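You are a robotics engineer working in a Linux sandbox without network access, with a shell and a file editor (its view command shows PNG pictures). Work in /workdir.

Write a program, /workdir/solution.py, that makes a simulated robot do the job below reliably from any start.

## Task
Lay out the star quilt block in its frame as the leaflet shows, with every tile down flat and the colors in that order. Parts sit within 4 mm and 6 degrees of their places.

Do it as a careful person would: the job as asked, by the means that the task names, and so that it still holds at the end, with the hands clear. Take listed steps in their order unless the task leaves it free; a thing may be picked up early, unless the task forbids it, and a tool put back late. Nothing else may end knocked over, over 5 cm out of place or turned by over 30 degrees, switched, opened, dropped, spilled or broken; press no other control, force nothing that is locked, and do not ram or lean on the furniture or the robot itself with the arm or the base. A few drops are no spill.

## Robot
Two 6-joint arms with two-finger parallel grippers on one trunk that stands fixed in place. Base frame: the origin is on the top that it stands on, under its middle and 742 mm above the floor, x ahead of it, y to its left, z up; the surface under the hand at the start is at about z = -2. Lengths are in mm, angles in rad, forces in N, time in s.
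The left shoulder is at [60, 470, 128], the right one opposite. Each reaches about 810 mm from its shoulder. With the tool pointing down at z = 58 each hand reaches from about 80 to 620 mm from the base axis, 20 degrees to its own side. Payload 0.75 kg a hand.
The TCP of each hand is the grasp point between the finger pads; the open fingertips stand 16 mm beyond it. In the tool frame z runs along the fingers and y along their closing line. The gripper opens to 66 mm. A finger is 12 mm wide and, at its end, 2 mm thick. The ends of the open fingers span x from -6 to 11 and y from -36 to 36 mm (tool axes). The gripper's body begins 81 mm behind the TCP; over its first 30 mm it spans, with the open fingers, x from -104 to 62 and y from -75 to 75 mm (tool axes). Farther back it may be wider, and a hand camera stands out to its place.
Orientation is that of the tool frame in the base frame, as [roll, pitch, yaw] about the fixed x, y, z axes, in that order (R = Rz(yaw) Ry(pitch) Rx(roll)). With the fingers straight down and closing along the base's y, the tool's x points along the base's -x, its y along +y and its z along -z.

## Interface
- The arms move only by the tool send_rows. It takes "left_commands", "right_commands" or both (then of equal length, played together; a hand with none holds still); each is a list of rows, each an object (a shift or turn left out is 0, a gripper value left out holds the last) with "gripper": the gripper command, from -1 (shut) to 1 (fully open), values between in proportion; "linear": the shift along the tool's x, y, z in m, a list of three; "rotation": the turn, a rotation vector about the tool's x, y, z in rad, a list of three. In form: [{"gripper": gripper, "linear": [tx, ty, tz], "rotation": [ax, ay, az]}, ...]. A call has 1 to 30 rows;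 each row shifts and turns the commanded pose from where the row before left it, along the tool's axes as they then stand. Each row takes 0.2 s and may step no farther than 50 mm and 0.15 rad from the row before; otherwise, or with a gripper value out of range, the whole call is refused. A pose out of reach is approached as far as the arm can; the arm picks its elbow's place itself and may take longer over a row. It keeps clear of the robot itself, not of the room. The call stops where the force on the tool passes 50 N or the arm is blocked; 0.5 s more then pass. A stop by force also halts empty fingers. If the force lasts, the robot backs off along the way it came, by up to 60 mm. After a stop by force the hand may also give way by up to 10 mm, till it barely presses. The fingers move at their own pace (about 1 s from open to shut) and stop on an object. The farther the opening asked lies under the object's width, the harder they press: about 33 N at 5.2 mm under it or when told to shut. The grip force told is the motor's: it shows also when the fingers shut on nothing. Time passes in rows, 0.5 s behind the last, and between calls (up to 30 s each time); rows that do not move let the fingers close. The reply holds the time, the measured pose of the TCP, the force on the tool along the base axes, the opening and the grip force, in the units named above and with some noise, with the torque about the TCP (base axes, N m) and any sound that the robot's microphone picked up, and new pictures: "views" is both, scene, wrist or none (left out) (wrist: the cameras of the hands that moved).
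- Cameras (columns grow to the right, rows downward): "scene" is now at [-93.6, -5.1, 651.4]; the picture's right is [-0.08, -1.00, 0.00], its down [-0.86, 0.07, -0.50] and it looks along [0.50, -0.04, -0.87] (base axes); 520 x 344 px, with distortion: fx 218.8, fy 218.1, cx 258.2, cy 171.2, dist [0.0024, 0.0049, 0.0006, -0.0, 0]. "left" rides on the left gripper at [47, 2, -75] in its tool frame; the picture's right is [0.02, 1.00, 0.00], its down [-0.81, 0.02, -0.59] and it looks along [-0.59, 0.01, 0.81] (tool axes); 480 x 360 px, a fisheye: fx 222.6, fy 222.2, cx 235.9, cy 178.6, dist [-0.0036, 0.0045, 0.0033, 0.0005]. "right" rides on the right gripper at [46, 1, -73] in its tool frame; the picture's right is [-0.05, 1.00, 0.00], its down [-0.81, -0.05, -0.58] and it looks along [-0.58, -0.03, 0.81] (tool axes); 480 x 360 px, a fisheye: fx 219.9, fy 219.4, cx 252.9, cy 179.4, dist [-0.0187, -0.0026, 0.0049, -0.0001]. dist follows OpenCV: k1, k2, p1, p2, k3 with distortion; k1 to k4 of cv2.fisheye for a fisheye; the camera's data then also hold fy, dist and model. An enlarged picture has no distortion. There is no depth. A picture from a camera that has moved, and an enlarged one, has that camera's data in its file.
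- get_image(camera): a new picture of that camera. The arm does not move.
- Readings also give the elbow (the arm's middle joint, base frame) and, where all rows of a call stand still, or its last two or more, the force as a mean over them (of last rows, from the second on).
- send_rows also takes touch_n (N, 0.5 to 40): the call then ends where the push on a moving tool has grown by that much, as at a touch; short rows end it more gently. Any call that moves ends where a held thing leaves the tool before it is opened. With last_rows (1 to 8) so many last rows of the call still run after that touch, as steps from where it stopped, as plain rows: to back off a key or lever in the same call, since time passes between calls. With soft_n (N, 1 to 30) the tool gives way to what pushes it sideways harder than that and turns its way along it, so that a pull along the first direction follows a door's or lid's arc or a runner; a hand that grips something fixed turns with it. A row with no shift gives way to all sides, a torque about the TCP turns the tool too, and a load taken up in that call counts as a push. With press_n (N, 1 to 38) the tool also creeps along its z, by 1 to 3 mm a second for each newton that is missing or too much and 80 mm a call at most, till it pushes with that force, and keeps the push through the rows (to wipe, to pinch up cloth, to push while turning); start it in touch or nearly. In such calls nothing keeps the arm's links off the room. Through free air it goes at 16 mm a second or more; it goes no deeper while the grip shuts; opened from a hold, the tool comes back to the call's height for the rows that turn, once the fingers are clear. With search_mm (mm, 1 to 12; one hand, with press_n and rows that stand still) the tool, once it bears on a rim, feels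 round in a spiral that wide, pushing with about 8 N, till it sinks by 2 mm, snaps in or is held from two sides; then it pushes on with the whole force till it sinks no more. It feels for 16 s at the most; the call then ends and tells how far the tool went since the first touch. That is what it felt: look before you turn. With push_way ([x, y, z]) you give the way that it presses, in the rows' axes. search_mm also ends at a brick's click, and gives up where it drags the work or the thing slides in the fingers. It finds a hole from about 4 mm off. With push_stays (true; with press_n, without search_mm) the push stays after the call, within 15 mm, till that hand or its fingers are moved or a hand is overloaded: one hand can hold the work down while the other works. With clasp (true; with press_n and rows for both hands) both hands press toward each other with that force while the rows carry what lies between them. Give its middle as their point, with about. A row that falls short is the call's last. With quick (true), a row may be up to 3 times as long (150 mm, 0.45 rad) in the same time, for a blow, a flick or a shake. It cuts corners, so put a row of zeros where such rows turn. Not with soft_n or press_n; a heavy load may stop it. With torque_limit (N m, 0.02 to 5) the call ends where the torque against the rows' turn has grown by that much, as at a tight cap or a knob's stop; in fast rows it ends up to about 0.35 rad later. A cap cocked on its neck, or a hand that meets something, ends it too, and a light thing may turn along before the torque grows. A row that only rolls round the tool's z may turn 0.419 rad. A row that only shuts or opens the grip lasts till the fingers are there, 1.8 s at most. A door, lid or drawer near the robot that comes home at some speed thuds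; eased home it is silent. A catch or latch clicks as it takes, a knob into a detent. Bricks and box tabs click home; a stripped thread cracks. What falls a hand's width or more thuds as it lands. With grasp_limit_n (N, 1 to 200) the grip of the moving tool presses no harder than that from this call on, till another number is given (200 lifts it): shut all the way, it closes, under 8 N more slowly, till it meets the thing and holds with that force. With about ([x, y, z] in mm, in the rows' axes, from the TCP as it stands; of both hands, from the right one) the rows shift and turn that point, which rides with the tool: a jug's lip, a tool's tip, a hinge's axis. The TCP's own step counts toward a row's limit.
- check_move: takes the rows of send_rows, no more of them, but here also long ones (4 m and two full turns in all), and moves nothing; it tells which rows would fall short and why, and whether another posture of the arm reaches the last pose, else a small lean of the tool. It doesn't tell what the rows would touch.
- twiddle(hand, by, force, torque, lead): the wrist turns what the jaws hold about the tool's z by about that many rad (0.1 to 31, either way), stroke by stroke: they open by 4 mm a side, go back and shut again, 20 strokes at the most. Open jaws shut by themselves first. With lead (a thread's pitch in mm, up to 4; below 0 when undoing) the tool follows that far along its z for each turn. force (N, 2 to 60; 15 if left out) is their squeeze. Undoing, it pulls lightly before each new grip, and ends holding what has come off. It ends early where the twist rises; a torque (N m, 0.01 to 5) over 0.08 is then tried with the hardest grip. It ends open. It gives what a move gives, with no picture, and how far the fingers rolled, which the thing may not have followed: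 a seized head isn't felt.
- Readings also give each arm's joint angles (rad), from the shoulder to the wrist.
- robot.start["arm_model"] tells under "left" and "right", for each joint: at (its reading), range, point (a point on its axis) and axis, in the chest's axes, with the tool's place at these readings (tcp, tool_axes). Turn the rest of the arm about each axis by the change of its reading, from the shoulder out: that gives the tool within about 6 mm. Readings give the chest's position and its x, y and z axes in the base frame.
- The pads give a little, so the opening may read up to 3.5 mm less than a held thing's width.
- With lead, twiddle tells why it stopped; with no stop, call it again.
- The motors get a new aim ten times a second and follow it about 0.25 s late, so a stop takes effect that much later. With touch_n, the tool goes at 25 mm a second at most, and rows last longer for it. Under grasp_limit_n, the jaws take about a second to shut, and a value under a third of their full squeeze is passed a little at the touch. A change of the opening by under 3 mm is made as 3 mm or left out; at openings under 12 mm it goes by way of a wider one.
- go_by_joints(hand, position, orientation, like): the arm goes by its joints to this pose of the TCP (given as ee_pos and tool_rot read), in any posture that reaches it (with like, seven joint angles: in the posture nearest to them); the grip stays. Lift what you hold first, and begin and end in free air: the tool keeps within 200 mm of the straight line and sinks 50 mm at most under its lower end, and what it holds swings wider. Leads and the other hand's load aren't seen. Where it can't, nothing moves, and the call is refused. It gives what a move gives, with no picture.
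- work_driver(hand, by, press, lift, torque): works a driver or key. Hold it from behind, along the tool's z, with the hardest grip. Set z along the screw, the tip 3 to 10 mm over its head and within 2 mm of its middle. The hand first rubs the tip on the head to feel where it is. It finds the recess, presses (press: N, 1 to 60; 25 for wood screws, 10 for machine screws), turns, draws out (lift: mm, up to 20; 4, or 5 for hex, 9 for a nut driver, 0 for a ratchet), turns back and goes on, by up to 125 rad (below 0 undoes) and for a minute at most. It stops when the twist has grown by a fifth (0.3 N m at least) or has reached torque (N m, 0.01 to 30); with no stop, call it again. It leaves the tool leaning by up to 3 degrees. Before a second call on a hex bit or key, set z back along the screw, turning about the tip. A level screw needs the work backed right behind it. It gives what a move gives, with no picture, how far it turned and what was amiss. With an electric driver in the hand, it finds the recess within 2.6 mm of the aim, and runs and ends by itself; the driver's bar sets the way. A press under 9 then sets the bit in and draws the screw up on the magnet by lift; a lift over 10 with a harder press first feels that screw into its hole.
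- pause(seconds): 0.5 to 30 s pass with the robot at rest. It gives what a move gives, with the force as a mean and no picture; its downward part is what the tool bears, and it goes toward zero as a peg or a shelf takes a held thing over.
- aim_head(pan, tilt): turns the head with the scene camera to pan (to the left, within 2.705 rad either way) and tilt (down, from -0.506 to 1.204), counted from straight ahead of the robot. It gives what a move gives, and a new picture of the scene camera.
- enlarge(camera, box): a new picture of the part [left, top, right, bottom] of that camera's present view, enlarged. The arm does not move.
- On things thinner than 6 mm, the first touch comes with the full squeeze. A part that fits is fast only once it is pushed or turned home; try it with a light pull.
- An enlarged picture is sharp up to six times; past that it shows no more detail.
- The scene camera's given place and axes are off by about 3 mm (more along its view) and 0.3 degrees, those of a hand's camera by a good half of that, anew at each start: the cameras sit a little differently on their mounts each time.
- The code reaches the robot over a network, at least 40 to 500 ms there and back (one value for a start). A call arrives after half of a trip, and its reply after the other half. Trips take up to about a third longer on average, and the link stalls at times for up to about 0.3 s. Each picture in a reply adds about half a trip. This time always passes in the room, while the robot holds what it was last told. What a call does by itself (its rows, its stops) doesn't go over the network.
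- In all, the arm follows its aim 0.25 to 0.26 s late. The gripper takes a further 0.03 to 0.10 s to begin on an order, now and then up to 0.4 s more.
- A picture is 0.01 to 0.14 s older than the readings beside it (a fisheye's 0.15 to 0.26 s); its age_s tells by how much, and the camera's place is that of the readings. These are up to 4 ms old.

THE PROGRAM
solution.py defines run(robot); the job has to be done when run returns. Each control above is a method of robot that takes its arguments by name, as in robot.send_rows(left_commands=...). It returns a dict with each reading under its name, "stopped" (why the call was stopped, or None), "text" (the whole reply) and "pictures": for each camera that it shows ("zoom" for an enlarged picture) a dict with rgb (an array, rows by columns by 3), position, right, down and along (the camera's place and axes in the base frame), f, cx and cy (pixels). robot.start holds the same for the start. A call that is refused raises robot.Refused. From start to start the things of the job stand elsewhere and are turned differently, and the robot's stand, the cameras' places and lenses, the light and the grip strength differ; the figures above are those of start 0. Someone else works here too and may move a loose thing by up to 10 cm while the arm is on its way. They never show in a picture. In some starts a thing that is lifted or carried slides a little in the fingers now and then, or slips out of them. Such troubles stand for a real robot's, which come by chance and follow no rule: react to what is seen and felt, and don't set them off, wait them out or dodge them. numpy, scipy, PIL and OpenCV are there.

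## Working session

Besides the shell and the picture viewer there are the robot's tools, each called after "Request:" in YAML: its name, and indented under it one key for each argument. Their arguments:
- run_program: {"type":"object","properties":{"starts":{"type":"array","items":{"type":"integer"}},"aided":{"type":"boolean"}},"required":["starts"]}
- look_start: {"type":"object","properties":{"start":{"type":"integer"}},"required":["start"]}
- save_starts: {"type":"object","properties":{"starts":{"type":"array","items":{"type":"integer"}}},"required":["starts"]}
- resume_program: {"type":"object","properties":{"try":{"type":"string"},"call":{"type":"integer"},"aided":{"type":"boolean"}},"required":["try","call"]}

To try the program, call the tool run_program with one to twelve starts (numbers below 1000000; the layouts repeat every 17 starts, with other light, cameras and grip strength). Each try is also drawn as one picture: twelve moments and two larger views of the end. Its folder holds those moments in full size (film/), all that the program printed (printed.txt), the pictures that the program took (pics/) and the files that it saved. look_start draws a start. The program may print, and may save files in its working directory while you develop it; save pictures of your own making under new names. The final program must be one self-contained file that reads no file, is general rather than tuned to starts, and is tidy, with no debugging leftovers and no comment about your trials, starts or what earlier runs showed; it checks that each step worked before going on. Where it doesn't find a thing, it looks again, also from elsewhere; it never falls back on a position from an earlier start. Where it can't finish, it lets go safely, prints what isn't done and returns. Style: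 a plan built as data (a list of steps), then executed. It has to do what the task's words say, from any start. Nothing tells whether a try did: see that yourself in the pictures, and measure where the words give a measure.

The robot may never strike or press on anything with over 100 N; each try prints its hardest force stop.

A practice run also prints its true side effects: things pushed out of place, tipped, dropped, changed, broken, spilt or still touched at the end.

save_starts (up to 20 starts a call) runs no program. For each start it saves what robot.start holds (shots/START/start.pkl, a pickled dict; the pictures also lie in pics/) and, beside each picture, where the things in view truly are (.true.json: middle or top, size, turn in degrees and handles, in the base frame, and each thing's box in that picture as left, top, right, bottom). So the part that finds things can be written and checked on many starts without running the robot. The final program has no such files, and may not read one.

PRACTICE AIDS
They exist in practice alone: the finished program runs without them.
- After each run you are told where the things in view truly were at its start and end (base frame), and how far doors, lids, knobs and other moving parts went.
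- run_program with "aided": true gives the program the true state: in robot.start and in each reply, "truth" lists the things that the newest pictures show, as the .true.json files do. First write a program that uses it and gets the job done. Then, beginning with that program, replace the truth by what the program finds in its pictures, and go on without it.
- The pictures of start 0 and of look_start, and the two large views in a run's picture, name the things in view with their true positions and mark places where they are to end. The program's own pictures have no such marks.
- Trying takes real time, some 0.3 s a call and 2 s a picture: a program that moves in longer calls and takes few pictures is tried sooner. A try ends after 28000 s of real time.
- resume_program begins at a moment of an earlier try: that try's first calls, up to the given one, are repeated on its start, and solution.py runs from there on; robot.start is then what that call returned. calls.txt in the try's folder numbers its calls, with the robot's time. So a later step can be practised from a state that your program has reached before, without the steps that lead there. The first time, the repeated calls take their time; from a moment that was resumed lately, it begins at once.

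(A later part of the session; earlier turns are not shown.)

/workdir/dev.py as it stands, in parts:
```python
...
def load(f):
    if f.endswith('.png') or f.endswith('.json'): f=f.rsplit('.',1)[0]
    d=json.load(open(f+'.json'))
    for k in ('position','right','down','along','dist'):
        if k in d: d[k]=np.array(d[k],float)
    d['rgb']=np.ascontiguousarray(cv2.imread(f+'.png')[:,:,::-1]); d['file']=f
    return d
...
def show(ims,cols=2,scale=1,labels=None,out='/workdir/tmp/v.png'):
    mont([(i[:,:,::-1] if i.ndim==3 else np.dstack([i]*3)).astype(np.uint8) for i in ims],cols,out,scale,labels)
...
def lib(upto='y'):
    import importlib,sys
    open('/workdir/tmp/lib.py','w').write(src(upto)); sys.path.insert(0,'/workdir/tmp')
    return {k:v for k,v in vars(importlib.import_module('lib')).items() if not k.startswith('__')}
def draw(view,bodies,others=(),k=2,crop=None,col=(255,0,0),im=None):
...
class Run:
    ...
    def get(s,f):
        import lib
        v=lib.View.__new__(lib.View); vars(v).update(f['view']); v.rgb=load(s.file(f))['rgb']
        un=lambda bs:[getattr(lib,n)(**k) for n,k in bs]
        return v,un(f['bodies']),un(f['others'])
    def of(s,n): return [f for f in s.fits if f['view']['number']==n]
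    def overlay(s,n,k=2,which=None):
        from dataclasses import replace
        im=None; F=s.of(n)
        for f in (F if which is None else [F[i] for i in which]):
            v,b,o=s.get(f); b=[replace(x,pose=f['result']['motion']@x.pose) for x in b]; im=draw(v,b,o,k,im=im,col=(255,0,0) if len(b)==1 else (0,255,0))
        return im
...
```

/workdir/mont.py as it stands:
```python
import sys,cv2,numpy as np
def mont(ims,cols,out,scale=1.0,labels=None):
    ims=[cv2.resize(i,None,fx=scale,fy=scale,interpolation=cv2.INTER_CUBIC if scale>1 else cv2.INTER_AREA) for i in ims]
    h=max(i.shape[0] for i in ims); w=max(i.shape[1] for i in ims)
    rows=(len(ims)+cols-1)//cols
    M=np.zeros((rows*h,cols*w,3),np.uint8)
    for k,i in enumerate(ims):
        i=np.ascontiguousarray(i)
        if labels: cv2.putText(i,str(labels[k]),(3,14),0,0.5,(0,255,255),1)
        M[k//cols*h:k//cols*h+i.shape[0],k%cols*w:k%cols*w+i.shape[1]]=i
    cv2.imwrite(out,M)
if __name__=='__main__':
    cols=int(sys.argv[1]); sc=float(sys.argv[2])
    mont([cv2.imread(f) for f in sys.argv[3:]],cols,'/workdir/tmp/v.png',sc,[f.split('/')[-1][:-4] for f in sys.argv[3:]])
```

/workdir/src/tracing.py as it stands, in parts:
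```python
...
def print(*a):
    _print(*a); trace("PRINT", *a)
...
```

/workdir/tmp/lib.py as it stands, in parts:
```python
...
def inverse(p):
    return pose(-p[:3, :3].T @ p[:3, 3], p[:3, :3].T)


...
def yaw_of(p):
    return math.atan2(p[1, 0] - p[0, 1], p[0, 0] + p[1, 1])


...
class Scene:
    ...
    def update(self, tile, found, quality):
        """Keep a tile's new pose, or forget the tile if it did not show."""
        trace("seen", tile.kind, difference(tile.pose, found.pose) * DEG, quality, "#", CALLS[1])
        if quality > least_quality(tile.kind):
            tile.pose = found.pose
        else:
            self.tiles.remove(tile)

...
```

Request:
run_program:
  starts: [26,27,28,29,30,31,32,33]
  aided: true

```text
start 26: the program ran to its end; ended at 3072 s after 1999 calls; force stops 0; side effects: none; picture: runs/019_start26/film.png
truly, at the start (base frame, mm): diamond tile middle [373.0, -238.0, 20.0], turned 58.0 degrees; diamond tile middle [298.0, -259.0, 20.0], turned -47.0 degrees; diamond tile middle [195.0, 341.0, 20.0], turned -69.0 degrees; diamond tile middle [127.0, -141.0, 11.0], turned 81.0 degrees; diamond tile middle [438.0, 182.0, 20.0], turned -38.0 degrees; diamond tile middle [460.0, -246.0, 20.0], turned -46.0 degrees; diamond tile middle [303.0, 205.0, 20.0], turned 125.0 degrees; diamond tile middle [362.0, 186.0, 20.0], turned -99.0 degrees; triangle tile middle [342.0, 328.0, 20.0], turned -31.0 degrees; triangle tile middle [392.0, 425.0, 11.0], turned 34.0 degrees; triangle tile middle [521.0, -445.0, 17.0], turned 47.0 degrees; triangle tile middle [296.0, -482.0, 11.0], turned -157.0 degrees; square tile middle [157.0, 236.0, 16.0], turned -178.0 degrees; square tile middle [516.0, 404.0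, 15.0], turned -46.0 degrees; square tile middle [207.0, -469.0, 16.0], turned -173.0 degrees; square tile middle [404.0, -373.0, 20.0], turned -53.0 degrees
truly, at the end (base frame, mm): diamond tile middle [347.0, -76.0, 30.0], turned 115.0 degrees; diamond tile middle [278.0, -7.0, 30.0], turned 159.0 degrees; diamond tile middle [279.0, -47.0, 30.0], turned 24.0 degrees; diamond tile middle [127.0, -141.0, 11.0], turned 81.0 degrees; diamond tile middle [305.0, 21.0, 30.0], turned -66.0 degrees; diamond tile middle [376.0, -45.0, 30.0], turned -21.0 degrees; diamond tile middle [375.0, -5.0, 30.0], turned -156.0 degrees; diamond tile middle [358.0, 158.0, 20.0], turned -69.0 degrees; triangle tile middle [324.0, 50.0, 30.0], turned -178.0 degrees; triangle tile middle [250.0, -28.0, 30.0], turned -89.0 degrees; triangle tile middle [403.0, -23.0, 30.0], turned 92.0 degrees; triangle tile middle [328.0, -103.0, 30.0], turned 2.0 degrees; square tile middle [257.0, 40.0, 30.0], turned -88.0 degrees; square tile middle [393.0, 44.0, 30.0], turned -88.0 degrees; square tile middle [261.0, -97.0, 30.0], turned -178.0 degrees; square tile middle [397.0, -93.0, 30.0], turned -178.0 degrees
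 not where it was seen.
Looking again, as the yellow tile is not where it was seen.
Looking again, as the yellow tile is not in the fingers.
Looking again, as the yellow tile is not where it was seen.
Looking again, as the yellow tile is not in the fingers.
Looking again, as the yellow tile is not in the fingers.
Looking again, as the yellow tile is not where it was seen.
Looking again, as the yellow tile is not where it was seen.
Looking again, as the yellow tile is not where it was seen.
Looking again, as the yellow tile is not where it was seen.
Looking again, as the yellow tile is not where it was seen.
Looking again, as the yellow tile is not where it was seen.
Looking again, as the yellow tile is not in the fingers.
Looking again, as the yellow tile is not where it was seen.
Looking again, as the yellow tile is not where it was seen.
Looking again, as the yellow tile is not where it was seen.
Looking again, as the yellow tile is not in the fingers.
Looking again, as the yellow tile is not in the fingers.
Looking again, as the yellow tile is not where it was seen.
Looking again, as the yellow tile is not in the fingers.
Looking again, as the yellow tile is not in the fingers.
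Looking again, as the yellow tile is not in the fingers.
Looking again, as the yellow tile is not where it was seen.
Looking again, as the yellow tile is not where it was seen.
Looking again, as the yellow tile is not where it was seen.
Looking again, as the yellow tile is not in the fingers.
Looking again, as the yellow tile is not in the fingers.
Looking again, as the yellow tile is not where it was seen.
Looking again, as the yellow tile is not where it was seen.
Looking again, as the yellow tile is not where it was seen.
Looking again, as the yellow tile is not where it was seen.
Looking again, as the yellow tile is not in the fingers.
Looking again, as the yellow tile is not where it was seen.
Looking again, as the yellow tile is not in the fingers.
Looking again, as the yellow tile is not in the fingers.
Looking again, as the yellow tile is not where it was seen.
Looking again, as the yellow tile is not where it was seen.
Looking again, as the yellow tile is not in the fingers.
Not done: 3 of the square tiles not in place.
Not done: 3 of the triangle tiles not in place.
Not done: 1 of the navy tiles not in place.
Not done: 2 of the teal tiles not in place.
Not done: 2 of the yellow tiles not in place.
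real 3896 s, cpu 325 s, {'===': 60, 'RETRY': 0, 'nudge': 204, 'STOP': 0}

start 27: the program ran to its end; ended at 1854 s after 921 calls; force stops 0; side effects: none; picture: runs/019_start27/film.png
truly, at the start (base frame, mm): diamond tile middle [343.0, -268.0, 12.0], turned -68.0 degrees; diamond tile middle [140.0, 137.0, 2.0], turned -140.0 degrees; diamond tile middle [380.0, 267.0, 12.0], turned 117.0 degrees; diamond tile middle [444.0, -119.0, 12.0], turned 90.0 degrees; diamond tile middle [309.0, 252.0, 12.0], turned 105.0 degrees; diamond tile middle [468.0, 278.0, 12.0], turned -119.0 degrees; diamond tile middle [389.0, -153.0, 12.0], turned 84.0 degrees; diamond tile middle [518.0, -115.0, 12.0], turned -24.0 degrees; triangle tile middle [298.0, 389.0, 12.0], turned -60.0 degrees; triangle tile middle [355.0, 421.0, 12.0], turned -62.0 degrees; triangle tile middle [402.0, -251.0, 12.0], turned 112.0 degrees; triangle tile middle [473.0, -360.0, 2.0], turned -12.0 degrees; square tile middle [107.0, 269.0, 2.0], turned 170.0 degrees; square tile middle [429.0, 475.0, 12.0], turned -21.0 degrees; square tile middle [340.0, -387.0, 2.0], turned 78.0 degrees; square tile middle [620.0, -324.0, 2.0], turned -151.0 degrees
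truly, at the end (base frame, mm): diamond tile middle [391.0, 22.0, 22.0], turned 122.0 degrees; diamond tile middle [415.0, 55.0, 22.0], turned -13.0 degrees; diamond tile middle [408.0, 96.0, 22.0], turned 32.0 degrees; diamond tile middle [374.0, 121.0, 22.0], turned 77.0 degrees; diamond tile middle [333.0, 113.0, 22.0], turned -58.0 degrees; diamond tile middle [310.0, 80.0, 22.0], turned -14.0 degrees; diamond tile middle [317.0, 38.0, 22.0], turned -148.0 degrees; diamond tile middle [350.0, 15.0, 22.0], turned 77.0 degrees; triangle tile middle [350.0, 145.0, 22.0], turned -170.0 degrees; triangle tile middle [439.0, 81.0, 22.0], turned 100.0 degrees; triangle tile middle [375.0, -10.0, 22.0], turned 10.0 degrees; triangle tile middle [285.0, 54.0, 22.0], turned -80.0 degrees; square tile middle [419.0, 148.0, 22.0], turned 99.0 degrees; square tile middle [281.0, 125.0, 22.0], turned -170.0 degrees; square tile middle [304.0, -13.0, 22.0], turned -80.0 degrees; square tile middle [442.0, 11.0, 22.0], turned -81.0 degrees
Looking again, as the square tile is not where it was seen.
Looking again, as the square tile is not in the fingers.
Looking again, as the triangle tile is not in the fingers.
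Looking again, as the triangle tile is not in the fingers.
Looking again, as the triangle tile is not in the fingers.
Looking again, as the navy tile is not in the fingers.
The block is laid.
real 2480 s, cpu 98 s, {'===': 23, 'RETRY': 0, 'nudge': 155, 'STOP': 0}

start 28: the program ran to its end; ended at 1350 s after 830 calls; force stops 0; side effects: none; picture: runs/019_start28/film.png
truly, at the start (base frame, mm): diamond tile middle [303.0, -239.0, 20.0], turned 101.0 degrees; diamond tile middle [122.0, 127.0, 10.0], turned 147.0 degrees; diamond tile middle [478.0, 193.0, 20.0], turned -117.0 degrees; diamond tile middle [90.0, -172.0, 10.0], turned 82.0 degrees; diamond tile middle [317.0, 182.0, 20.0], turned -63.0 degrees; diamond tile middle [472.0, -257.0, 20.0], turned -141.0 degrees; diamond tile middle [418.0, 166.0, 20.0], turned 92.0 degrees; diamond tile middle [396.0, -244.0, 20.0], turned -141.0 degrees; triangle tile middle [291.0, 286.0, 20.0], turned 17.0 degrees; triangle tile middle [416.0, 407.0, 13.0], turned 24.0 degrees; triangle tile middle [325.0, -416.0, 20.0], turned 150.0 degrees; triangle tile middle [405.0, -479.0, 15.0], turned 84.0 degrees; square tile middle [220.0, 322.0, 19.0], turned -97.0 degrees; square tile middle [556.0, 357.0, 16.0], turned -179.0 degrees; square tile middle [276.0, -448.0, 20.0], turned -79.0 degrees; square tile middle [490.0, -443.0, 20.0], turned -111.0 degrees
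truly, at the end (base frame, mm): diamond tile middle [374.0, -94.0, 30.0], turned -68.0 degrees; diamond tile middle [299.0, -16.0, 30.0], turned 156.0 degrees; diamond tile middle [406.0, -18.0, 30.0], turned -159.0 degrees; diamond tile middle [376.0, 15.0, 30.0], turned -114.0 degrees; diamond tile middle [331.0, 15.0, 30.0], turned 111.0 degrees; diamond tile middle [407.0, -63.0, 30.0], turned -24.0 degrees; diamond tile middle [298.0, -60.0, 30.0], turned -158.0 degrees; diamond tile middle [329.0, -93.0, 30.0], turned -113.0 degrees; triangle tile middle [354.0, 46.0, 30.0], turned 179.0 degrees; triangle tile middle [268.0, -37.0, 30.0], turned -91.0 degrees; triangle tile middle [437.0, -41.0, 30.0], turned 89.0 degrees; triangle tile middle [352.0, -124.0, 30.0], turned -1.0 degrees; square tile middle [430.0, 36.0, 30.0], turned 89.0 degrees; square tile middle [278.0, 38.0, 30.0], turned -1.0 degrees; square tile middle [275.0, -113.0, 30.0], turned -91.0 degrees; square tile middle [427.0, -116.0, 30.0], turned 89.0 degrees
Looking again, as the square tile is not in the fingers.
Looking again, as the triangle tile is not in the fingers.
Looking again, as the triangle tile is not in the fingers.
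Looking again, as the teal tile is not in the fingers.
The block is laid.
real 1926 s, cpu 75 s, {'===': 20, 'RETRY': 0, 'nudge': 162, 'STOP': 0}

start 29: the program ran to its end; ended at 2761 s after 1910 calls; force stops 0; side effects: none; picture: runs/019_start29/film.png
truly, at the start (base frame, mm): diamond tile middle [346.0, -218.0, 21.0], turned 96.0 degrees; diamond tile middle [302.0, 368.0, 21.0], turned -143.0 degrees; diamond tile middle [468.0, 192.0, 21.0], turned 73.0 degrees; diamond tile middle [193.0, -203.0, 21.0], turned 89.0 degrees; diamond tile middle [333.0, 251.0, 21.0], turned 86.0 degrees; diamond tile middle [421.0, -205.0, 21.0], turned 94.0 degrees; diamond tile middle [280.0, -179.0, 21.0], turned -83.0 degrees; diamond tile middle [381.0, 209.0, 21.0], turned -107.0 degrees; triangle tile middle [347.0, 470.0, 14.0], turned -70.0 degrees; triangle tile middle [419.0, 342.0, 21.0], turned 49.0 degrees; triangle tile middle [238.0, -413.0, 16.0], turned 171.0 degrees; triangle tile middle [419.0, -313.0, 21.0], turned -141.0 degrees; square tile middle [259.0, 447.0, 21.0], turned 51.0 degrees; square tile middle [493.0, 446.0, 17.0], turned 56.0 degrees; square tile middle [210.0, -324.0, 21.0], turned -124.0 degrees; square tile middle [384.0, -430.0, 18.0], turned 76.0 degrees
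truly, at the end (base frame, mm): diamond tile middle [339.0, -34.0, 31.0], turned 104.0 degrees; diamond tile middle [276.0, 44.0, 31.0], turned -31.0 degrees; diamond tile middle [376.0, 31.0, 31.0], turned 14.0 degrees; diamond tile middle [198.0, -199.0, 21.0], turned 93.0 degrees; diamond tile middle [310.0, 69.0, 31.0], turned 105.0 degrees; diamond tile middle [371.0, -9.0, 31.0], turned 149.0 degrees; diamond tile middle [270.0, 3.0, 31.0], turned -165.0 degrees; diamond tile middle [381.0, 209.0, 21.0], turned -107.0 degrees; triangle tile middle [403.0, 6.0, 31.0], turned 82.0 degrees; triangle tile middle [334.0, 95.0, 31.0], turned 172.0 degrees; triangle tile middle [313.0, -63.0, 31.0], turned -8.0 degrees; triangle tile middle [244.0, 27.0, 31.0], turned -98.0 degrees; square tile middle [403.0, 77.0, 31.0], turned 82.0 degrees; square tile middle [262.0, 96.0, 31.0], turned -8.0 degrees; square tile middle [244.0, -45.0, 31.0], turned 172.0 degrees; square tile middle [384.0, -64.0, 31.0], turned -98.0 degrees
e yellow tile is not in the fingers.
Looking again, as the yellow tile is not where it was seen.
Looking again, as the yellow tile is not in the fingers.
Looking again, as the yellow tile is not where it was seen.
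Looking again, as the yellow tile is not in the fingers.
Looking again, as the yellow tile is not in the fingers.
Looking again, as the yellow tile is not in the fingers.
Looking again, as the yellow tile is not where it was seen.
Looking again, as the yellow tile is not in the fingers.
Looking again, as the yellow tile is not in the fingers.
Looking again, as the yellow tile is not in the fingers.
Looking again, as the yellow tile is not in the fingers.
Looking again, as the yellow tile is not where it was seen.
Looking again, as the yellow tile is not where it was seen.
Looking again, as the yellow tile is not in the fingers.
Looking again, as the yellow tile is not in the fingers.
Looking again, as the yellow tile is not where it was seen.
Looking again, as the yellow tile is not where it was seen.
Looking again, as the yellow tile is not in the fingers.
Looking again, as the yellow tile is not where it was seen.
Looking again, as the yellow tile is not in the fingers.
Looking again, as the yellow tile is not where it was seen.
Looking again, as the yellow tile is not where it was seen.
Looking again, as the yellow tile is not in the fingers.
Looking again, as the yellow tile is not where it was seen.
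Looking again, as the yellow tile is not where it was seen.
Looking again, as the yellow tile is not where it was seen.
Looking again, as the yellow tile is not where it was seen.
Looking again, as the yellow tile is not in the fingers.
Looking again, as the yellow tile is not where it was seen.
Looking again, as the yellow tile is not in the fingers.
Looking again, as the yellow tile is not where it was seen.
Looking again, as the yellow tile is not where it was seen.
Looking again, as the yellow tile is not in the fingers.
Looking again, as the fingers did not get round the yellow tile's knob.
Looking again, as the yellow tile is not in the fingers.
Looking again, as the yellow tile is not in the fingers.
Not done: 4 of the square tiles not in place.
Not done: 4 of the triangle tiles not in place.
Not done: 2 of the navy tiles not in place.
Not done: 1 of the pink tiles not in place.
Not done: 1 of the teal tiles not in place.
Not done: 2 of the yellow tiles not in place.
real 3659 s, cpu 291 s, {'===': 60, 'RETRY': 0, 'nudge': 178, 'STOP': 0}

start 30: the program ran to its end; ended at 1275 s after 902 calls; force stops 0; side effects: none; picture: runs/019_start30/film.png
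truly, at the start (base frame, mm): diamond tile middle [328.0, -144.0, 19.0], turned 86.0 degrees; diamond tile middle [213.0, 348.0, 17.0], turned -167.0 degrees; diamond tile middle [464.0, 276.0, 19.0], turned 48.0 degrees; diamond tile middle [116.0, -109.0, 16.0], turned 135.0 degrees; diamond tile middle [266.0, -108.0, 19.0], turned -111.0 degrees; diamond tile middle [406.0, -144.0, 19.0], turned 77.0 degrees; diamond tile middle [347.0, 296.0, 19.0], turned 51.0 degrees; diamond tile middle [404.0, 283.0, 19.0], turned -108.0 degrees; triangle tile middle [335.0, 523.0, 13.0], turned -27.0 degrees; triangle tile middle [449.0, 379.0, 19.0], turned -112.0 degrees; triangle tile middle [234.0, -252.0, 19.0], turned 91.0 degrees; triangle tile middle [369.0, -247.0, 19.0], turned -77.0 degrees; square tile middle [179.0, 240.0, 15.0], turned 156.0 degrees; square tile middle [541.0, 485.0, 15.0], turned 173.0 degrees; square tile middle [100.0, -326.0, 10.0], turned -79.0 degrees; square tile middle [400.0, -374.0, 10.0], turned 178.0 degrees
truly, at the end (base frame, mm): diamond tile middle [328.0, 28.0, 30.0], turned -78.0 degrees; diamond tile middle [266.0, 119.0, 30.0], turned 147.0 degrees; diamond tile middle [374.0, 98.0, 30.0], turned -167.0 degrees; diamond tile middle [282.0, 37.0, 30.0], turned 57.0 degrees; diamond tile middle [303.0, 145.0, 30.0], turned 101.0 degrees; diamond tile middle [365.0, 54.0, 30.0], turned 147.0 degrees; diamond tile middle [258.0, 75.0, 30.0], turned -168.0 degrees; diamond tile middle [348.0, 137.0, 30.0], turned -123.0 degrees; triangle tile middle [399.0, 70.0, 30.0], turned 79.0 degrees; triangle tile middle [331.0, 171.0, 30.0], turned 169.0 degrees; triangle tile middle [300.0, 2.0, 30.0], turned -11.0 degrees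; triangle tile middle [231.0, 102.0, 30.0], turned -101.0 degrees; square tile middle [405.0, 148.0, 30.0], turned 79.0 degrees; square tile middle [254.0, 176.0, 30.0], turned -101.0 degrees; square tile middle [226.0, 26.0, 30.0], turned 169.0 degrees; square tile middle [376.0, -2.0, 30.0], turned -11.0 degrees
Looking again, as the triangle tile is not in the fingers.
Looking again, as the triangle tile is not in the fingers.
Looking again, as the teal tile is not in the fingers.
Looking again, as the teal tile is not in the fingers.
Looking again, as the teal tile is not in the fingers.
Looking again, as the teal tile is not in the fingers.
Looking again, as the yellow tile is not in the fingers.
The block is laid.
real 1895 s, cpu 92 s, {'===': 23, 'RETRY': 0, 'nudge': 162, 'STOP': 0}

start 31: the program ran to its end; ended at 16 s after 12 calls; force stops 0; side effects: none; picture: runs/019_start31/film.png
truly, at the start (base frame, mm): diamond tile middle [390.0, 342.0, 17.0], turned 143.0 degrees; diamond tile middle [158.0, 202.0, 7.0], turned 172.0 degrees; diamond tile middle [499.0, -103.0, 17.0], turned -169.0 degrees; diamond tile middle [139.0, -97.0, 7.0], turned -152.0 degrees; diamond tile middle [295.0, 284.0, 17.0], turned -75.0 degrees; diamond tile middle [470.0, 314.0, 17.0], turned 100.0 degrees; diamond tile middle [522.0, 89.0, 17.0], turned -65.0 degrees; diamond tile middle [369.0, -135.0, 17.0], turned 177.0 degrees; triangle tile middle [257.0, 523.0, 14.0], turned 84.0 degrees; triangle tile middle [437.0, 446.0, 17.0], turned 64.0 degrees; triangle tile middle [470.0, -255.0, 17.0], turned -3.0 degrees; triangle tile middle [604.0, -159.0, 7.0], turned -85.0 degrees; square tile middle [209.0, 395.0, 17.0], turned -114.0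 degrees; square tile middle [456.0, 521.0, 17.0], turned 1.0 degrees; square tile middle [311.0, -251.0, 17.0], turned 12.0 degrees; square tile middle [596.0, -314.0, 15.0], turned -179.0 degrees
truly, at the end (base frame, mm): diamond tile middle [390.0, 342.0, 17.0], turned 143.0 degrees; diamond tile middle [158.0, 202.0, 7.0], turned 172.0 degrees; diamond tile middle [499.0, -103.0, 17.0], turned -169.0 degrees; diamond tile middle [139.0, -97.0, 7.0], turned -152.0 degrees; diamond tile middle [295.0, 284.0, 17.0], turned -75.0 degrees; diamond tile middle [470.0, 314.0, 17.0], turned 100.0 degrees; diamond tile middle [522.0, 89.0, 17.0], turned -65.0 degrees; diamond tile middle [369.0, -135.0, 17.0], turned 177.0 degrees; triangle tile middle [257.0, 523.0, 14.0], turned 84.0 degrees; triangle tile middle [437.0, 446.0, 17.0], turned 64.0 degrees; triangle tile middle [470.0, -255.0, 17.0], turned -3.0 degrees; triangle tile middle [604.0, -159.0, 7.0], turned -85.0 degrees; square tile middle [209.0, 395.0, 17.0], turned -114.0 degrees; square tile middle [456.0, 521.0, 17.0], turned 1.0 degrees; square tile middle [311.0, -251.0, 17.0], turned 12.0 degrees; block frame middle [365.0, 92.0, 13.0], turned -84.0 degrees
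Stopping, as the right arm does not come clear.
Not done: no tile is laid.
real 16 s, cpu 1 s, {'===': 0, 'RETRY': 0, 'nudge': 0, 'STOP': 6}

start 32: the program ran to its end; ended at 1178 s after 722 calls; force stops 0; side effects: none; picture: runs/019_start32/film.png
truly, at the start (base frame, mm): diamond tile middle [332.0, -298.0, 16.0], turned 113.0 degrees; diamond tile middle [174.0, -111.0, 6.0], turned 155.0 degrees; diamond tile middle [382.0, 128.0, 16.0], turned -98.0 degrees; diamond tile middle [210.0, -324.0, 11.0], turned -101.0 degrees; diamond tile middle [405.0, -341.0, 16.0], turned 124.0 degrees; diamond tile middle [508.0, 110.0, 16.0], turned 145.0 degrees; diamond tile middle [489.0, -302.0, 16.0], turned 59.0 degrees; diamond tile middle [437.0, 97.0, 16.0], turned 97.0 degrees; triangle tile middle [372.0, 254.0, 16.0], turned 35.0 degrees; triangle tile middle [458.0, 329.0, 13.0], turned -110.0 degrees; triangle tile middle [352.0, -456.0, 16.0], turned 161.0 degrees; triangle tile middle [414.0, -487.0, 16.0], turned 75.0 degrees; square tile middle [181.0, 306.0, 6.0], turned -24.0 degrees; square tile middle [580.0, 284.0, 16.0], turned -45.0 degrees; square tile middle [249.0, -501.0, 16.0], turned 169.0 degrees; square tile middle [531.0, -501.0, 16.0], turned 167.0 degrees
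truly, at the end (base frame, mm): diamond tile middle [405.0, -153.0, 25.0], turned -72.0 degrees; diamond tile middle [436.0, -125.0, 25.0], turned -27.0 degrees; diamond tile middle [382.0, 128.0, 16.0], turned -98.0 degrees; diamond tile middle [210.0, -324.0, 11.0], turned -101.0 degrees; diamond tile middle [370.0, -49.0, 25.0], turned -72.0 degrees; diamond tile middle [425.0, 51.0, 16.0], turned -174.0 degrees; diamond tile middle [489.0, -302.0, 16.0], turned 59.0 degrees; diamond tile middle [437.0, 97.0, 16.0], turned 98.0 degrees; triangle tile middle [308.0, -95.0, 25.0], turned -95.0 degrees; triangle tile middle [393.0, -21.0, 25.0], turned 175.0 degrees; triangle tile middle [467.0, -107.0, 25.0], turned 85.0 degrees; triangle tile middle [381.0, -180.0, 25.0], turned -5.0 degrees; square tile middle [321.0, -24.0, 25.0], turned 175.0 degrees; square tile middle [463.0, -35.0, 25.0], turned -4.0 degrees; square tile middle [310.0, -166.0, 25.0], turned 175.0 degrees; square tile middle [453.0, -178.0, 25.0], turned 175.0 degrees
Looking again, as the square tile is not in the fingers.
Looking again, as the triangle tile is not in the fingers.
Looking again, as the navy tile is not in the fingers.
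Looking again, as the navy tile is not in the fingers.
Looking again, as the navy tile is not in the fingers.
Looking again, as the pink tile is not in the fingers.
Stopping, as no hand can take the pink tile where it lies.
Not done: 1 of the pink tiles not in place.
Not done: 2 of the teal tiles not in place.
Not done: 2 of the yellow tiles not in place.
real 1615 s, cpu 79 s, {'===': 18, 'RETRY': 0, 'nudge': 114, 'STOP': 0}

start 33: the program ran to its end; ended at 1738 s after 1013 calls; force stops 0; side effects: none; picture: runs/019_start33/film.png
truly, at the start (base frame, mm): diamond tile middle [452.0, 228.0, 16.0], turned -51.0 degrees; diamond tile middle [286.0, 193.0, 16.0], turned 62.0 degrees; diamond tile middle [560.0, -206.0, 16.0], turned 98.0 degrees; diamond tile middle [239.0, -203.0, 6.0], turned 113.0 degrees; diamond tile middle [380.0, 228.0, 16.0], turned -35.0 degrees; diamond tile middle [437.0, -233.0, 16.0], turned 39.0 degrees; diamond tile middle [363.0, -209.0, 16.0], turned 61.0 degrees; diamond tile middle [514.0, 222.0, 16.0], turned -73.0 degrees; triangle tile middle [385.0, 377.0, 16.0], turned -123.0 degrees; triangle tile middle [442.0, 428.0, 16.0], turned 31.0 degrees; triangle tile middle [362.0, -292.0, 16.0], turned -45.0 degrees; triangle tile middle [401.0, -414.0, 16.0], turned -164.0 degrees; square tile middle [240.0, 443.0, 11.0], turned 52.0 degrees; square tile middle [531.0, 335.0, 16.0], turned -114.0 degrees; square tile middle [302.0, -357.0, 16.0], turned 3.0 degrees; square tile middle [545.0, -411.0, 16.0], turned 41.0 degrees
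truly, at the end (base frame, mm): diamond tile middle [375.0, 63.0, 26.0], turned -68.0 degrees; diamond tile middle [343.0, 31.0, 26.0], turned -23.0 degrees; diamond tile middle [451.0, 31.0, 26.0], turned -158.0 degrees; diamond tile middle [374.0, -45.0, 26.0], turned 67.0 degrees; diamond tile middle [418.0, -45.0, 26.0], turned 112.0 degrees; diamond tile middle [451.0, -15.0, 26.0], turned -23.0 degrees; diamond tile middle [343.0, -12.0, 26.0], turned 22.0 degrees; diamond tile middle [420.0, 63.0, 26.0], turned -113.0 degrees; triangle tile middle [482.0, 9.0, 26.0], turned 90.0 degrees; triangle tile middle [398.0, 93.0, 26.0], turned 180.0 degrees; triangle tile middle [312.0, 9.0, 26.0], turned -90.0 degrees; triangle tile middle [396.0, -76.0, 26.0], turned 0.0 degrees; square tile middle [322.0, 85.0, 26.0], turned 90.0 degrees; square tile middle [473.0, 84.0, 26.0], turned 0.0 degrees; square tile middle [472.0, -68.0, 26.0], turned -90.0 degrees; square tile middle [321.0, -64.0, 26.0], turned 90.0 degrees
Looking again, as the square tile is not in the fingers.
Looking again, as the triangle tile is not in the fingers.
Looking again, as the triangle tile is not in the fingers.
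Looking again, as the triangle tile is not in the fingers.
Looking again, as the navy tile is not in the fingers.
Looking again, as the navy tile is not in the fingers.
Looking again, as the pink tile is not in the fingers.
The block is laid.
real 2415 s, cpu 103 s, {'===': 25, 'RETRY': 0, 'nudge': 201, 'STOP': 0}
```

```bash
cd /workdir; cut -c1-420 runs/019_start31/trace.txt | head -12; python3 - <<'E'
import pickle
for e in pickle.load(open('runs/019_start31/log.pkl','rb'))['calls'][:7]: print(e['name'],e['stopped'],e.get('right_ee_pos'),e.get('right_joint angles'))
E
python3 sm.py '019_start26' | head -12 | cut -c1-220; grep -h '^frame' runs/019_start26/trace.txt | sed -n 17,28p
```

```text
fingers [1.5 -0.3 2.4] 0.99
fingers [1.5 3.0 -1.4] 0.98
glide [0.3 -1.8 -0.3 -0.2 -0.2 0.0]
STOP clock: 6.1
left_ee_pos: [330.4, 468.7, 279.5]
left_tool_rot: [-3.138, 0.001, 3.142]
left_ft_force: [0.1, -1.2, 1.3]
left_ft_torque: [0.0, 0.01, 0.04]
left_opening: 66.0
left_grasp_force: 0.0
left_joint angles: [0.002, -0.281, 0.0, 1.696, 0.003, 1.724, 0.0]
left_elbow: [34.0, 469.9, 433.0]
send_rows None [349.3, -26.4, 214.2] [0.993, 0.86, 0.0, 0.243, 0.002, 2.061, 0.983]
go_by_joints None [349.3, -26.4, 214.3] [0.993, 0.86, 0.0, 0.243, 0.002, 2.061, 0.983]
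send_rows None [349.3, -26.3, 214.4] [0.993, 0.862, 0.0, 0.239, 0.002, 2.063, 0.983]
send_rows None [348.8, -27.0, 216.1] [0.993, 0.864, 0.0, 0.227, 0.002, 2.072, 0.983]
send_rows None [348.4, -27.7, 218.3] [0.993, 0.866, 0.0, 0.218, 0.002, 2.079, 0.983]
send_rows None [348.2, -28.1, 219.0] [0.993, 0.864, 0.0, 0.216, 0.002, 2.082, 0.983]
pause None [348.2, -28.1, 219.0] [0.993, 0.864, 0.0, 0.216, 0.002, 2.082, 0.983]
## 019_start26
squr c242 q0.74 s0.00 n2 NOTE drop at row 12 of 30 PRINT Looking again, as the square tile is not in the fingers. -> 4.5 4.2 -0.3d tilt39.7
trir c366 q0.80 s0.00 n2 NOTE drop at row 1 of 30 PRINT Looking again, as the triangle tile is not in the fingers. -> 1.4 5.6 -0.1d tilt40.0
trir c409 q0.80 s0.82 n1 SLID[-0.0, 0.2, -2.9, 1.4, 1.4, 0.0] g6:2.0/1.8 e1.6,2.5 h2:0.0,0.5,2.0 -> -0.3 0.7 -0.0d
tril c446 q0.96 s0.85 n2 SLID[-0.0, -0.3, 1.6, -0.1, 0.1, 0.1] g1:2.2/1.9 e1.6,3.6 h3:0.6,0.2,1.1 -> 0.3 0.2 -0.0d
trir c480 q0.78 s0.78 n2 SLID[-0.1, -0.3, 0.5, 0.1, 0.1, 3.9] g7:1.9/1.9 e1.8,3.9 h3:-0.6,0.0,2.0 -> -0.9 0.4 0.3d
navl c555 q0.96 s0.00 n3 NOTE drop at row 9 of 20 PRINT Looking again, as the navy tile is not in the fingers. -> 2.7 -4.9 1.6d tilt41.2
pinr c627 q0.85 s0.00 n2 NOTE drop at row 10 of 30 PRINT Looking again, as the pink tile is not in the fingers. -> 1.7 0.9 -0.3d tilt42.0
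teal c742 q0.97 s0.00 n1 NOTE drop at row 13 of 30 PRINT Looking again, as the teal tile is not in the fingers. -> 3.3 -0.0 -0.1d tilt40.8
teal c777 q0.88 s0.77 n2 SLID[-0.2, -0.1, -3.3, -0.7, 0.9, -0.3] g1:1.0/0.9 e0.4,2.9 h5:0.7,0.6,1.2 -> 1.0 0.6 0.1d
yell c843 q0.91 s0.00 n1 NOTE drop at row 20 of 30 PRINT Looking again, as the yellow tile is not in the fingers. -> -10.4 -0.6 -2.4d tilt10.9
yell c869 q0.44 s0.00 PRINT Looking again, as the yellow tile is not where it was seen. -> -9.7 -0.7 -1.7d tilt10.2
frame [0.3 -0.1 0.0 0.0 0.0 -0.0] 0.97
frame [0.3 -0.1 0.0 0.0 0.0 -0.0] 0.97
frame [0.3 0.2 0.0 0.0 0.0 0.0] 0.92
frame [0.3 0.2 0.0 0.0 0.0 0.0] 0.98
frame [0.3 0.2 0.0 0.0 0.0 0.0] 0.98
frame [0.3 0.2 0.0 0.0 0.0 0.0] 0.98
frame [0.3 0.2 0.0 0.0 0.0 0.0] 0.98
frame [0.3 0.2 0.0 0.0 0.0 0.0] 0.98
frame [0.3 0.2 0.0 0.0 0.0 0.0] 0.98
frame [0.3 0.2 0.0 0.0 0.0 0.0] 0.98
frame [0.3 0.2 0.0 0.0 0.0 0.0] 0.98
frame [0.3 0.2 0.0 0.0 0.0 0.0] 0.98
```

```bash
cd /workdir && python3 sm.py '019_start29' | head -9 | cut -c1-220; grep -h '^frame' runs/019_start29/trace.txt | sed -n 16,22p; echo; grep -v '^seen' runs/019_start32/trace.txt | tail -12
```

```text
## 019_start29
squr c86 q0.88 s0.00 n2 NOTE drop at row 21 of 30 PRINT Looking again, as the square tile is not in the fingers. -> 6.6 3.8 -0.3d tilt41.7
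squl c237 q0.89 s0.00 n1 NOTE drop at row 24 of 30 PRINT Looking again, as the square tile is not in the fingers. -> -6.2 -6.9 -0.4d tilt39.6
navr c483 q0.96 s0.00 n1 NOTE drop at row 18 of 30 PRINT Looking again, as the navy tile is not in the fingers. -> -6.0 2.7 2.2d tilt40.3
pinl c557 q0.99 s0.00 n4 NOTE drop at row 25 of 30 PRINT Looking again, as the pink tile is not in the fingers. -> -0.6 -1.7 -0.5d tilt40.7
pinl c596 q0.97 s0.85 n1 SLID[-0.1, -0.1, -0.1, -0.3, 0.3, -3.9] g4:1.5/1.1 e1.6,3.8 h1:-0.0,-0.0,1.8 -> 0.1 0.3 -0.2d
tear c661 q0.94 s0.00 n3 NOTE drop at row 6 of 30 PRINT Looking again, as the teal tile is not in the fingers. -> 1.1 -1.0 0.6d tilt41.1
yelr c766 q0.87 s0.00 n1 NOTE drop at row 10 of 30 PRINT Looking again, as the yellow tile is not in the fingers. -> -8.3 1.2 -1.9d tilt10.7
yelr c792 q0.43 s0.00 PRINT Looking again, as the yellow tile is not where it was seen. -> -2.5 -0.2 -179.8d
frame [-0.1 -0.6 0.0 0.0 0.0 0.1] 0.93
frame [-0.1 -0.6 0.0 0.0 0.0 0.1] 0.94
frame [-0.1 -0.6 0.0 0.0 0.0 0.1] 0.93
frame [-0.1 -0.6 0.0 0.0 0.0 0.1] 0.94
frame [-0.1 -0.6 0.0 0.0 0.0 0.1] 0.94
frame [-0.1 -0.6 0.0 0.0 0.0 0.1] 0.94
frame [-0.1 -0.6 0.0 0.0 0.0 0.1] 0.94

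guess pink [436.4 41.5 12.0] 0.38
guess pink [666.8 -166.6 2.5] 0.43
RESULT pink [2.2 -1.8 43.0 -0.1 -0.3 -0.5]
=== MOVE pink right [676.9 -144.1 14.0] [347.0 -81.2] 30001.07 call 718
PRINT Stopping, as no hand can take the pink tile where it lies.
route 3 0 2.43 1.00
travel [-0.9 0.3 0.3 -0.1 -0.0 0.1]
route 3 0 2.43 1.00
travel [0.3 -2.7 -0.6 0.2 0.1 -0.4]
PRINT Not done: 1 of the pink tiles not in place.
PRINT Not done: 2 of the teal tiles not in place.
PRINT Not done: 2 of the yellow tiles not in place.
```

```bash
cd /workdir && export OMP_NUM_THREADS=1 && for s in 26 29; do grep -h '^frame' runs/019_start$s/trace.txt | tail -1; grep '^seen' runs/019_start$s/trace.txt | tail -14 | head -3; done; cat > t36.py <<'E'
from dev import *
globals().update(lib()); import lib as B
for s in (26,29):
    R=Run(f'019_start{s}'); F=R.frame
    print(F['scale'],F['pose'][:3,3])
    for t in R.tiles[:6]: 
        p=inverse(F['pose'])@t['pose']; print(t['kind'],t['seated'],p[:3,3]/F['scale'],np.degrees(yaw_of(p)).round(1),np.linalg.det(p[:3,:3]))
R=Run('019_start32'); print([l for l in R.lines if l.startswith('guess')][-4:])
ns=sorted({f['view']['number'] for f in R.fits if f['bodies'][0][1].get('kind')=='pink' and f['searches']==2})[-2:]
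ims=[]
for n in ns:
    F=R.of(n); b=max(range(len(F)),key=lambda i:F[i]['result']['quality']); v,bb,o=R.get(F[0])
    ims+=[cv2.resize(draw(v,bb,o,1,col=(0,255,0),im=R.overlay(n,1,[b])),(520,400))]
show(ims,2)
E
python3 t36.py
```

```text
frame [0.3 0.2 0.0 0.0 0.0 0.0] 0.94
seen triangle [0.1 0.1 -0.0 0.0 0.0 -0.2] 0.80 # 941
seen triangle [0.6 6.6 7.2 -0.4 -0.5 135.6] 0.60 # 942
seen square [0.0 -0.0 -0.0 0.0 0.0 0.0] 0.85 # 943
frame [0.1 -0.7 0.0 0.0 0.0 0.1] 0.91
seen square [-0.0 0.0 0.1 -0.1 -0.0 -0.1] 0.88 # 866
seen triangle [-0.1 0.1 0.0 0.0 0.0 -0.1] 0.81 # 867
seen triangle [-0.0 -0.0 0.0 0.0 0.0 0.0] 0.85 # 868
0.9225099925777619 [328.9  -30.94  14.8 ]
yellow False [16.39 53.02 10.83] -114.4 0.9999999999999885
yellow False [-220.69 -118.7   -13.62] 79.7 0.9999999999999992
triangle False [-91.85   1.03  15.21] -90.1 0.9999999999999982
triangle False [80.53  2.59 15.22] -134.0 0.9999999999999999
square False [ 68.63 -72.94  15.14] 0.1 0.9999999999999944
square False [-78.19 -72.95  15.24] 0.2 0.9999999982999832
0.9681930183718251 [324.47  22.04  14.8 ]
yellow False [-29.23 -51.84  17.63] -114.1 0.9999999999999993
square False [-74.83 -74.96  11.69] 89.5 0.9999999999999993
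square False [-74.89  73.22  11.13] 88.6 1.0000000000000016
triangle False [ -5.03 -88.16  14.84] 0.2 1.0000000000000002
triangle False [-87.83  -0.48   7.3 ] -90.2 0.9999999999999984
triangle False [82.22 -0.39 14.84] 90.0 0.9999999999999994
['guess pink [436.4 41.5 12.0] 0.36', 'guess pink [666.8 -166.6 2.5] 0.33', 'guess pink [436.4 41.5 12.0] 0.38', 'guess pink [666.8 -166.6 2.5] 0.43']
```

View /workdir/tmp/v.png

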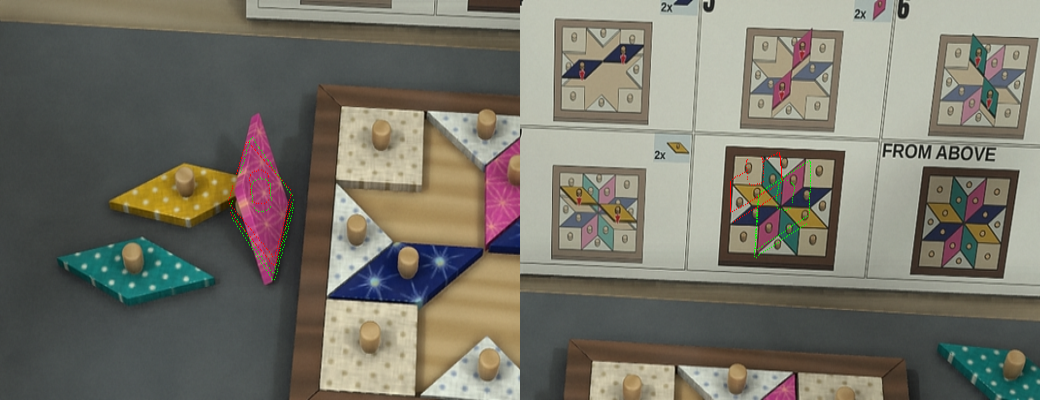

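```bash
cd /workdir && export OMP_NUM_THREADS=1 && for s in 26 29; do grep -n -E '^(seen|guess|frame|PRINT|===)' runs/019_start$s/trace.txt | awk '($1 ~ /seen/ && $(NF-2)<0.56 && $2!="yellow") || ($1 ~ /frame/ && $NF<0.8)' | cut -c1-100 | sed -n '4,14p'; echo; done
```

```text
644:seen pink [-6.7 -4.2 -25.3 14.4 -13.4 -0.4] 0.22 # 253
781:seen teal [-2.0 0.3 -37.9 8.4 3.2 0.9] 0.27 # 285
1246:seen square [0.8 -0.5 0.0 0.0 0.0 0.0] 0.12 # 370
1274:seen square [0.6 0.9 0.0 0.0 0.0 0.0] 0.54 # 381
1287:seen square [0.8 -0.5 0.0 0.0 0.0 0.0] 0.11 # 381
1318:seen square [0.8 -0.5 0.0 0.0 0.0 0.0] 0.12 # 394
1347:seen square [-1.4 -1.9 0.0 0.0 0.0 -0.1] 0.20 # 406
1348:seen square [0.8 -0.5 0.0 0.0 0.0 0.0] 0.12 # 406
1369:seen square [2.0 -0.5 0.0 0.0 0.0 0.1] 0.43 # 419
1381:seen square [-1.8 -1.8 0.0 0.0 0.0 -0.1] 0.20 # 419
1382:seen square [0.5 -0.5 0.0 0.0 0.0 0.1] 0.11 # 419

509:seen navy [-2.4 -6.6 -24.1 -5.3 10.3 3.2] 0.19 # 170
595:seen pink [4.3 0.7 -36.3 5.5 -4.6 1.8] 0.18 # 196
723:seen teal [1.9 -0.0 -38.4 6.7 3.1 -0.6] 0.26 # 228
1287:seen square [0.7 -0.2 0.0 0.0 0.0 0.1] 0.49 # 329
1288:seen square [1.3 0.4 0.0 0.0 0.0 0.1] 0.33 # 329
1293:seen navy [-0.0 -0.1 0.0 0.0 0.0 -0.2] 0.53 # 329
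1328:seen square [0.7 0.9 0.0 0.0 0.0 0.0] 0.35 # 343
1333:seen square [1.1 0.6 0.0 0.0 0.0 0.0] 0.30 # 343
1364:seen square [-0.1 1.1 0.0 0.0 0.0 -0.0] 0.34 # 358
1390:seen square [1.6 0.7 0.0 0.0 0.0 0.1] 0.42 # 372
1394:seen square [0.1 1.9 0.0 0.0 0.0 0.1] 0.32 # 372
```

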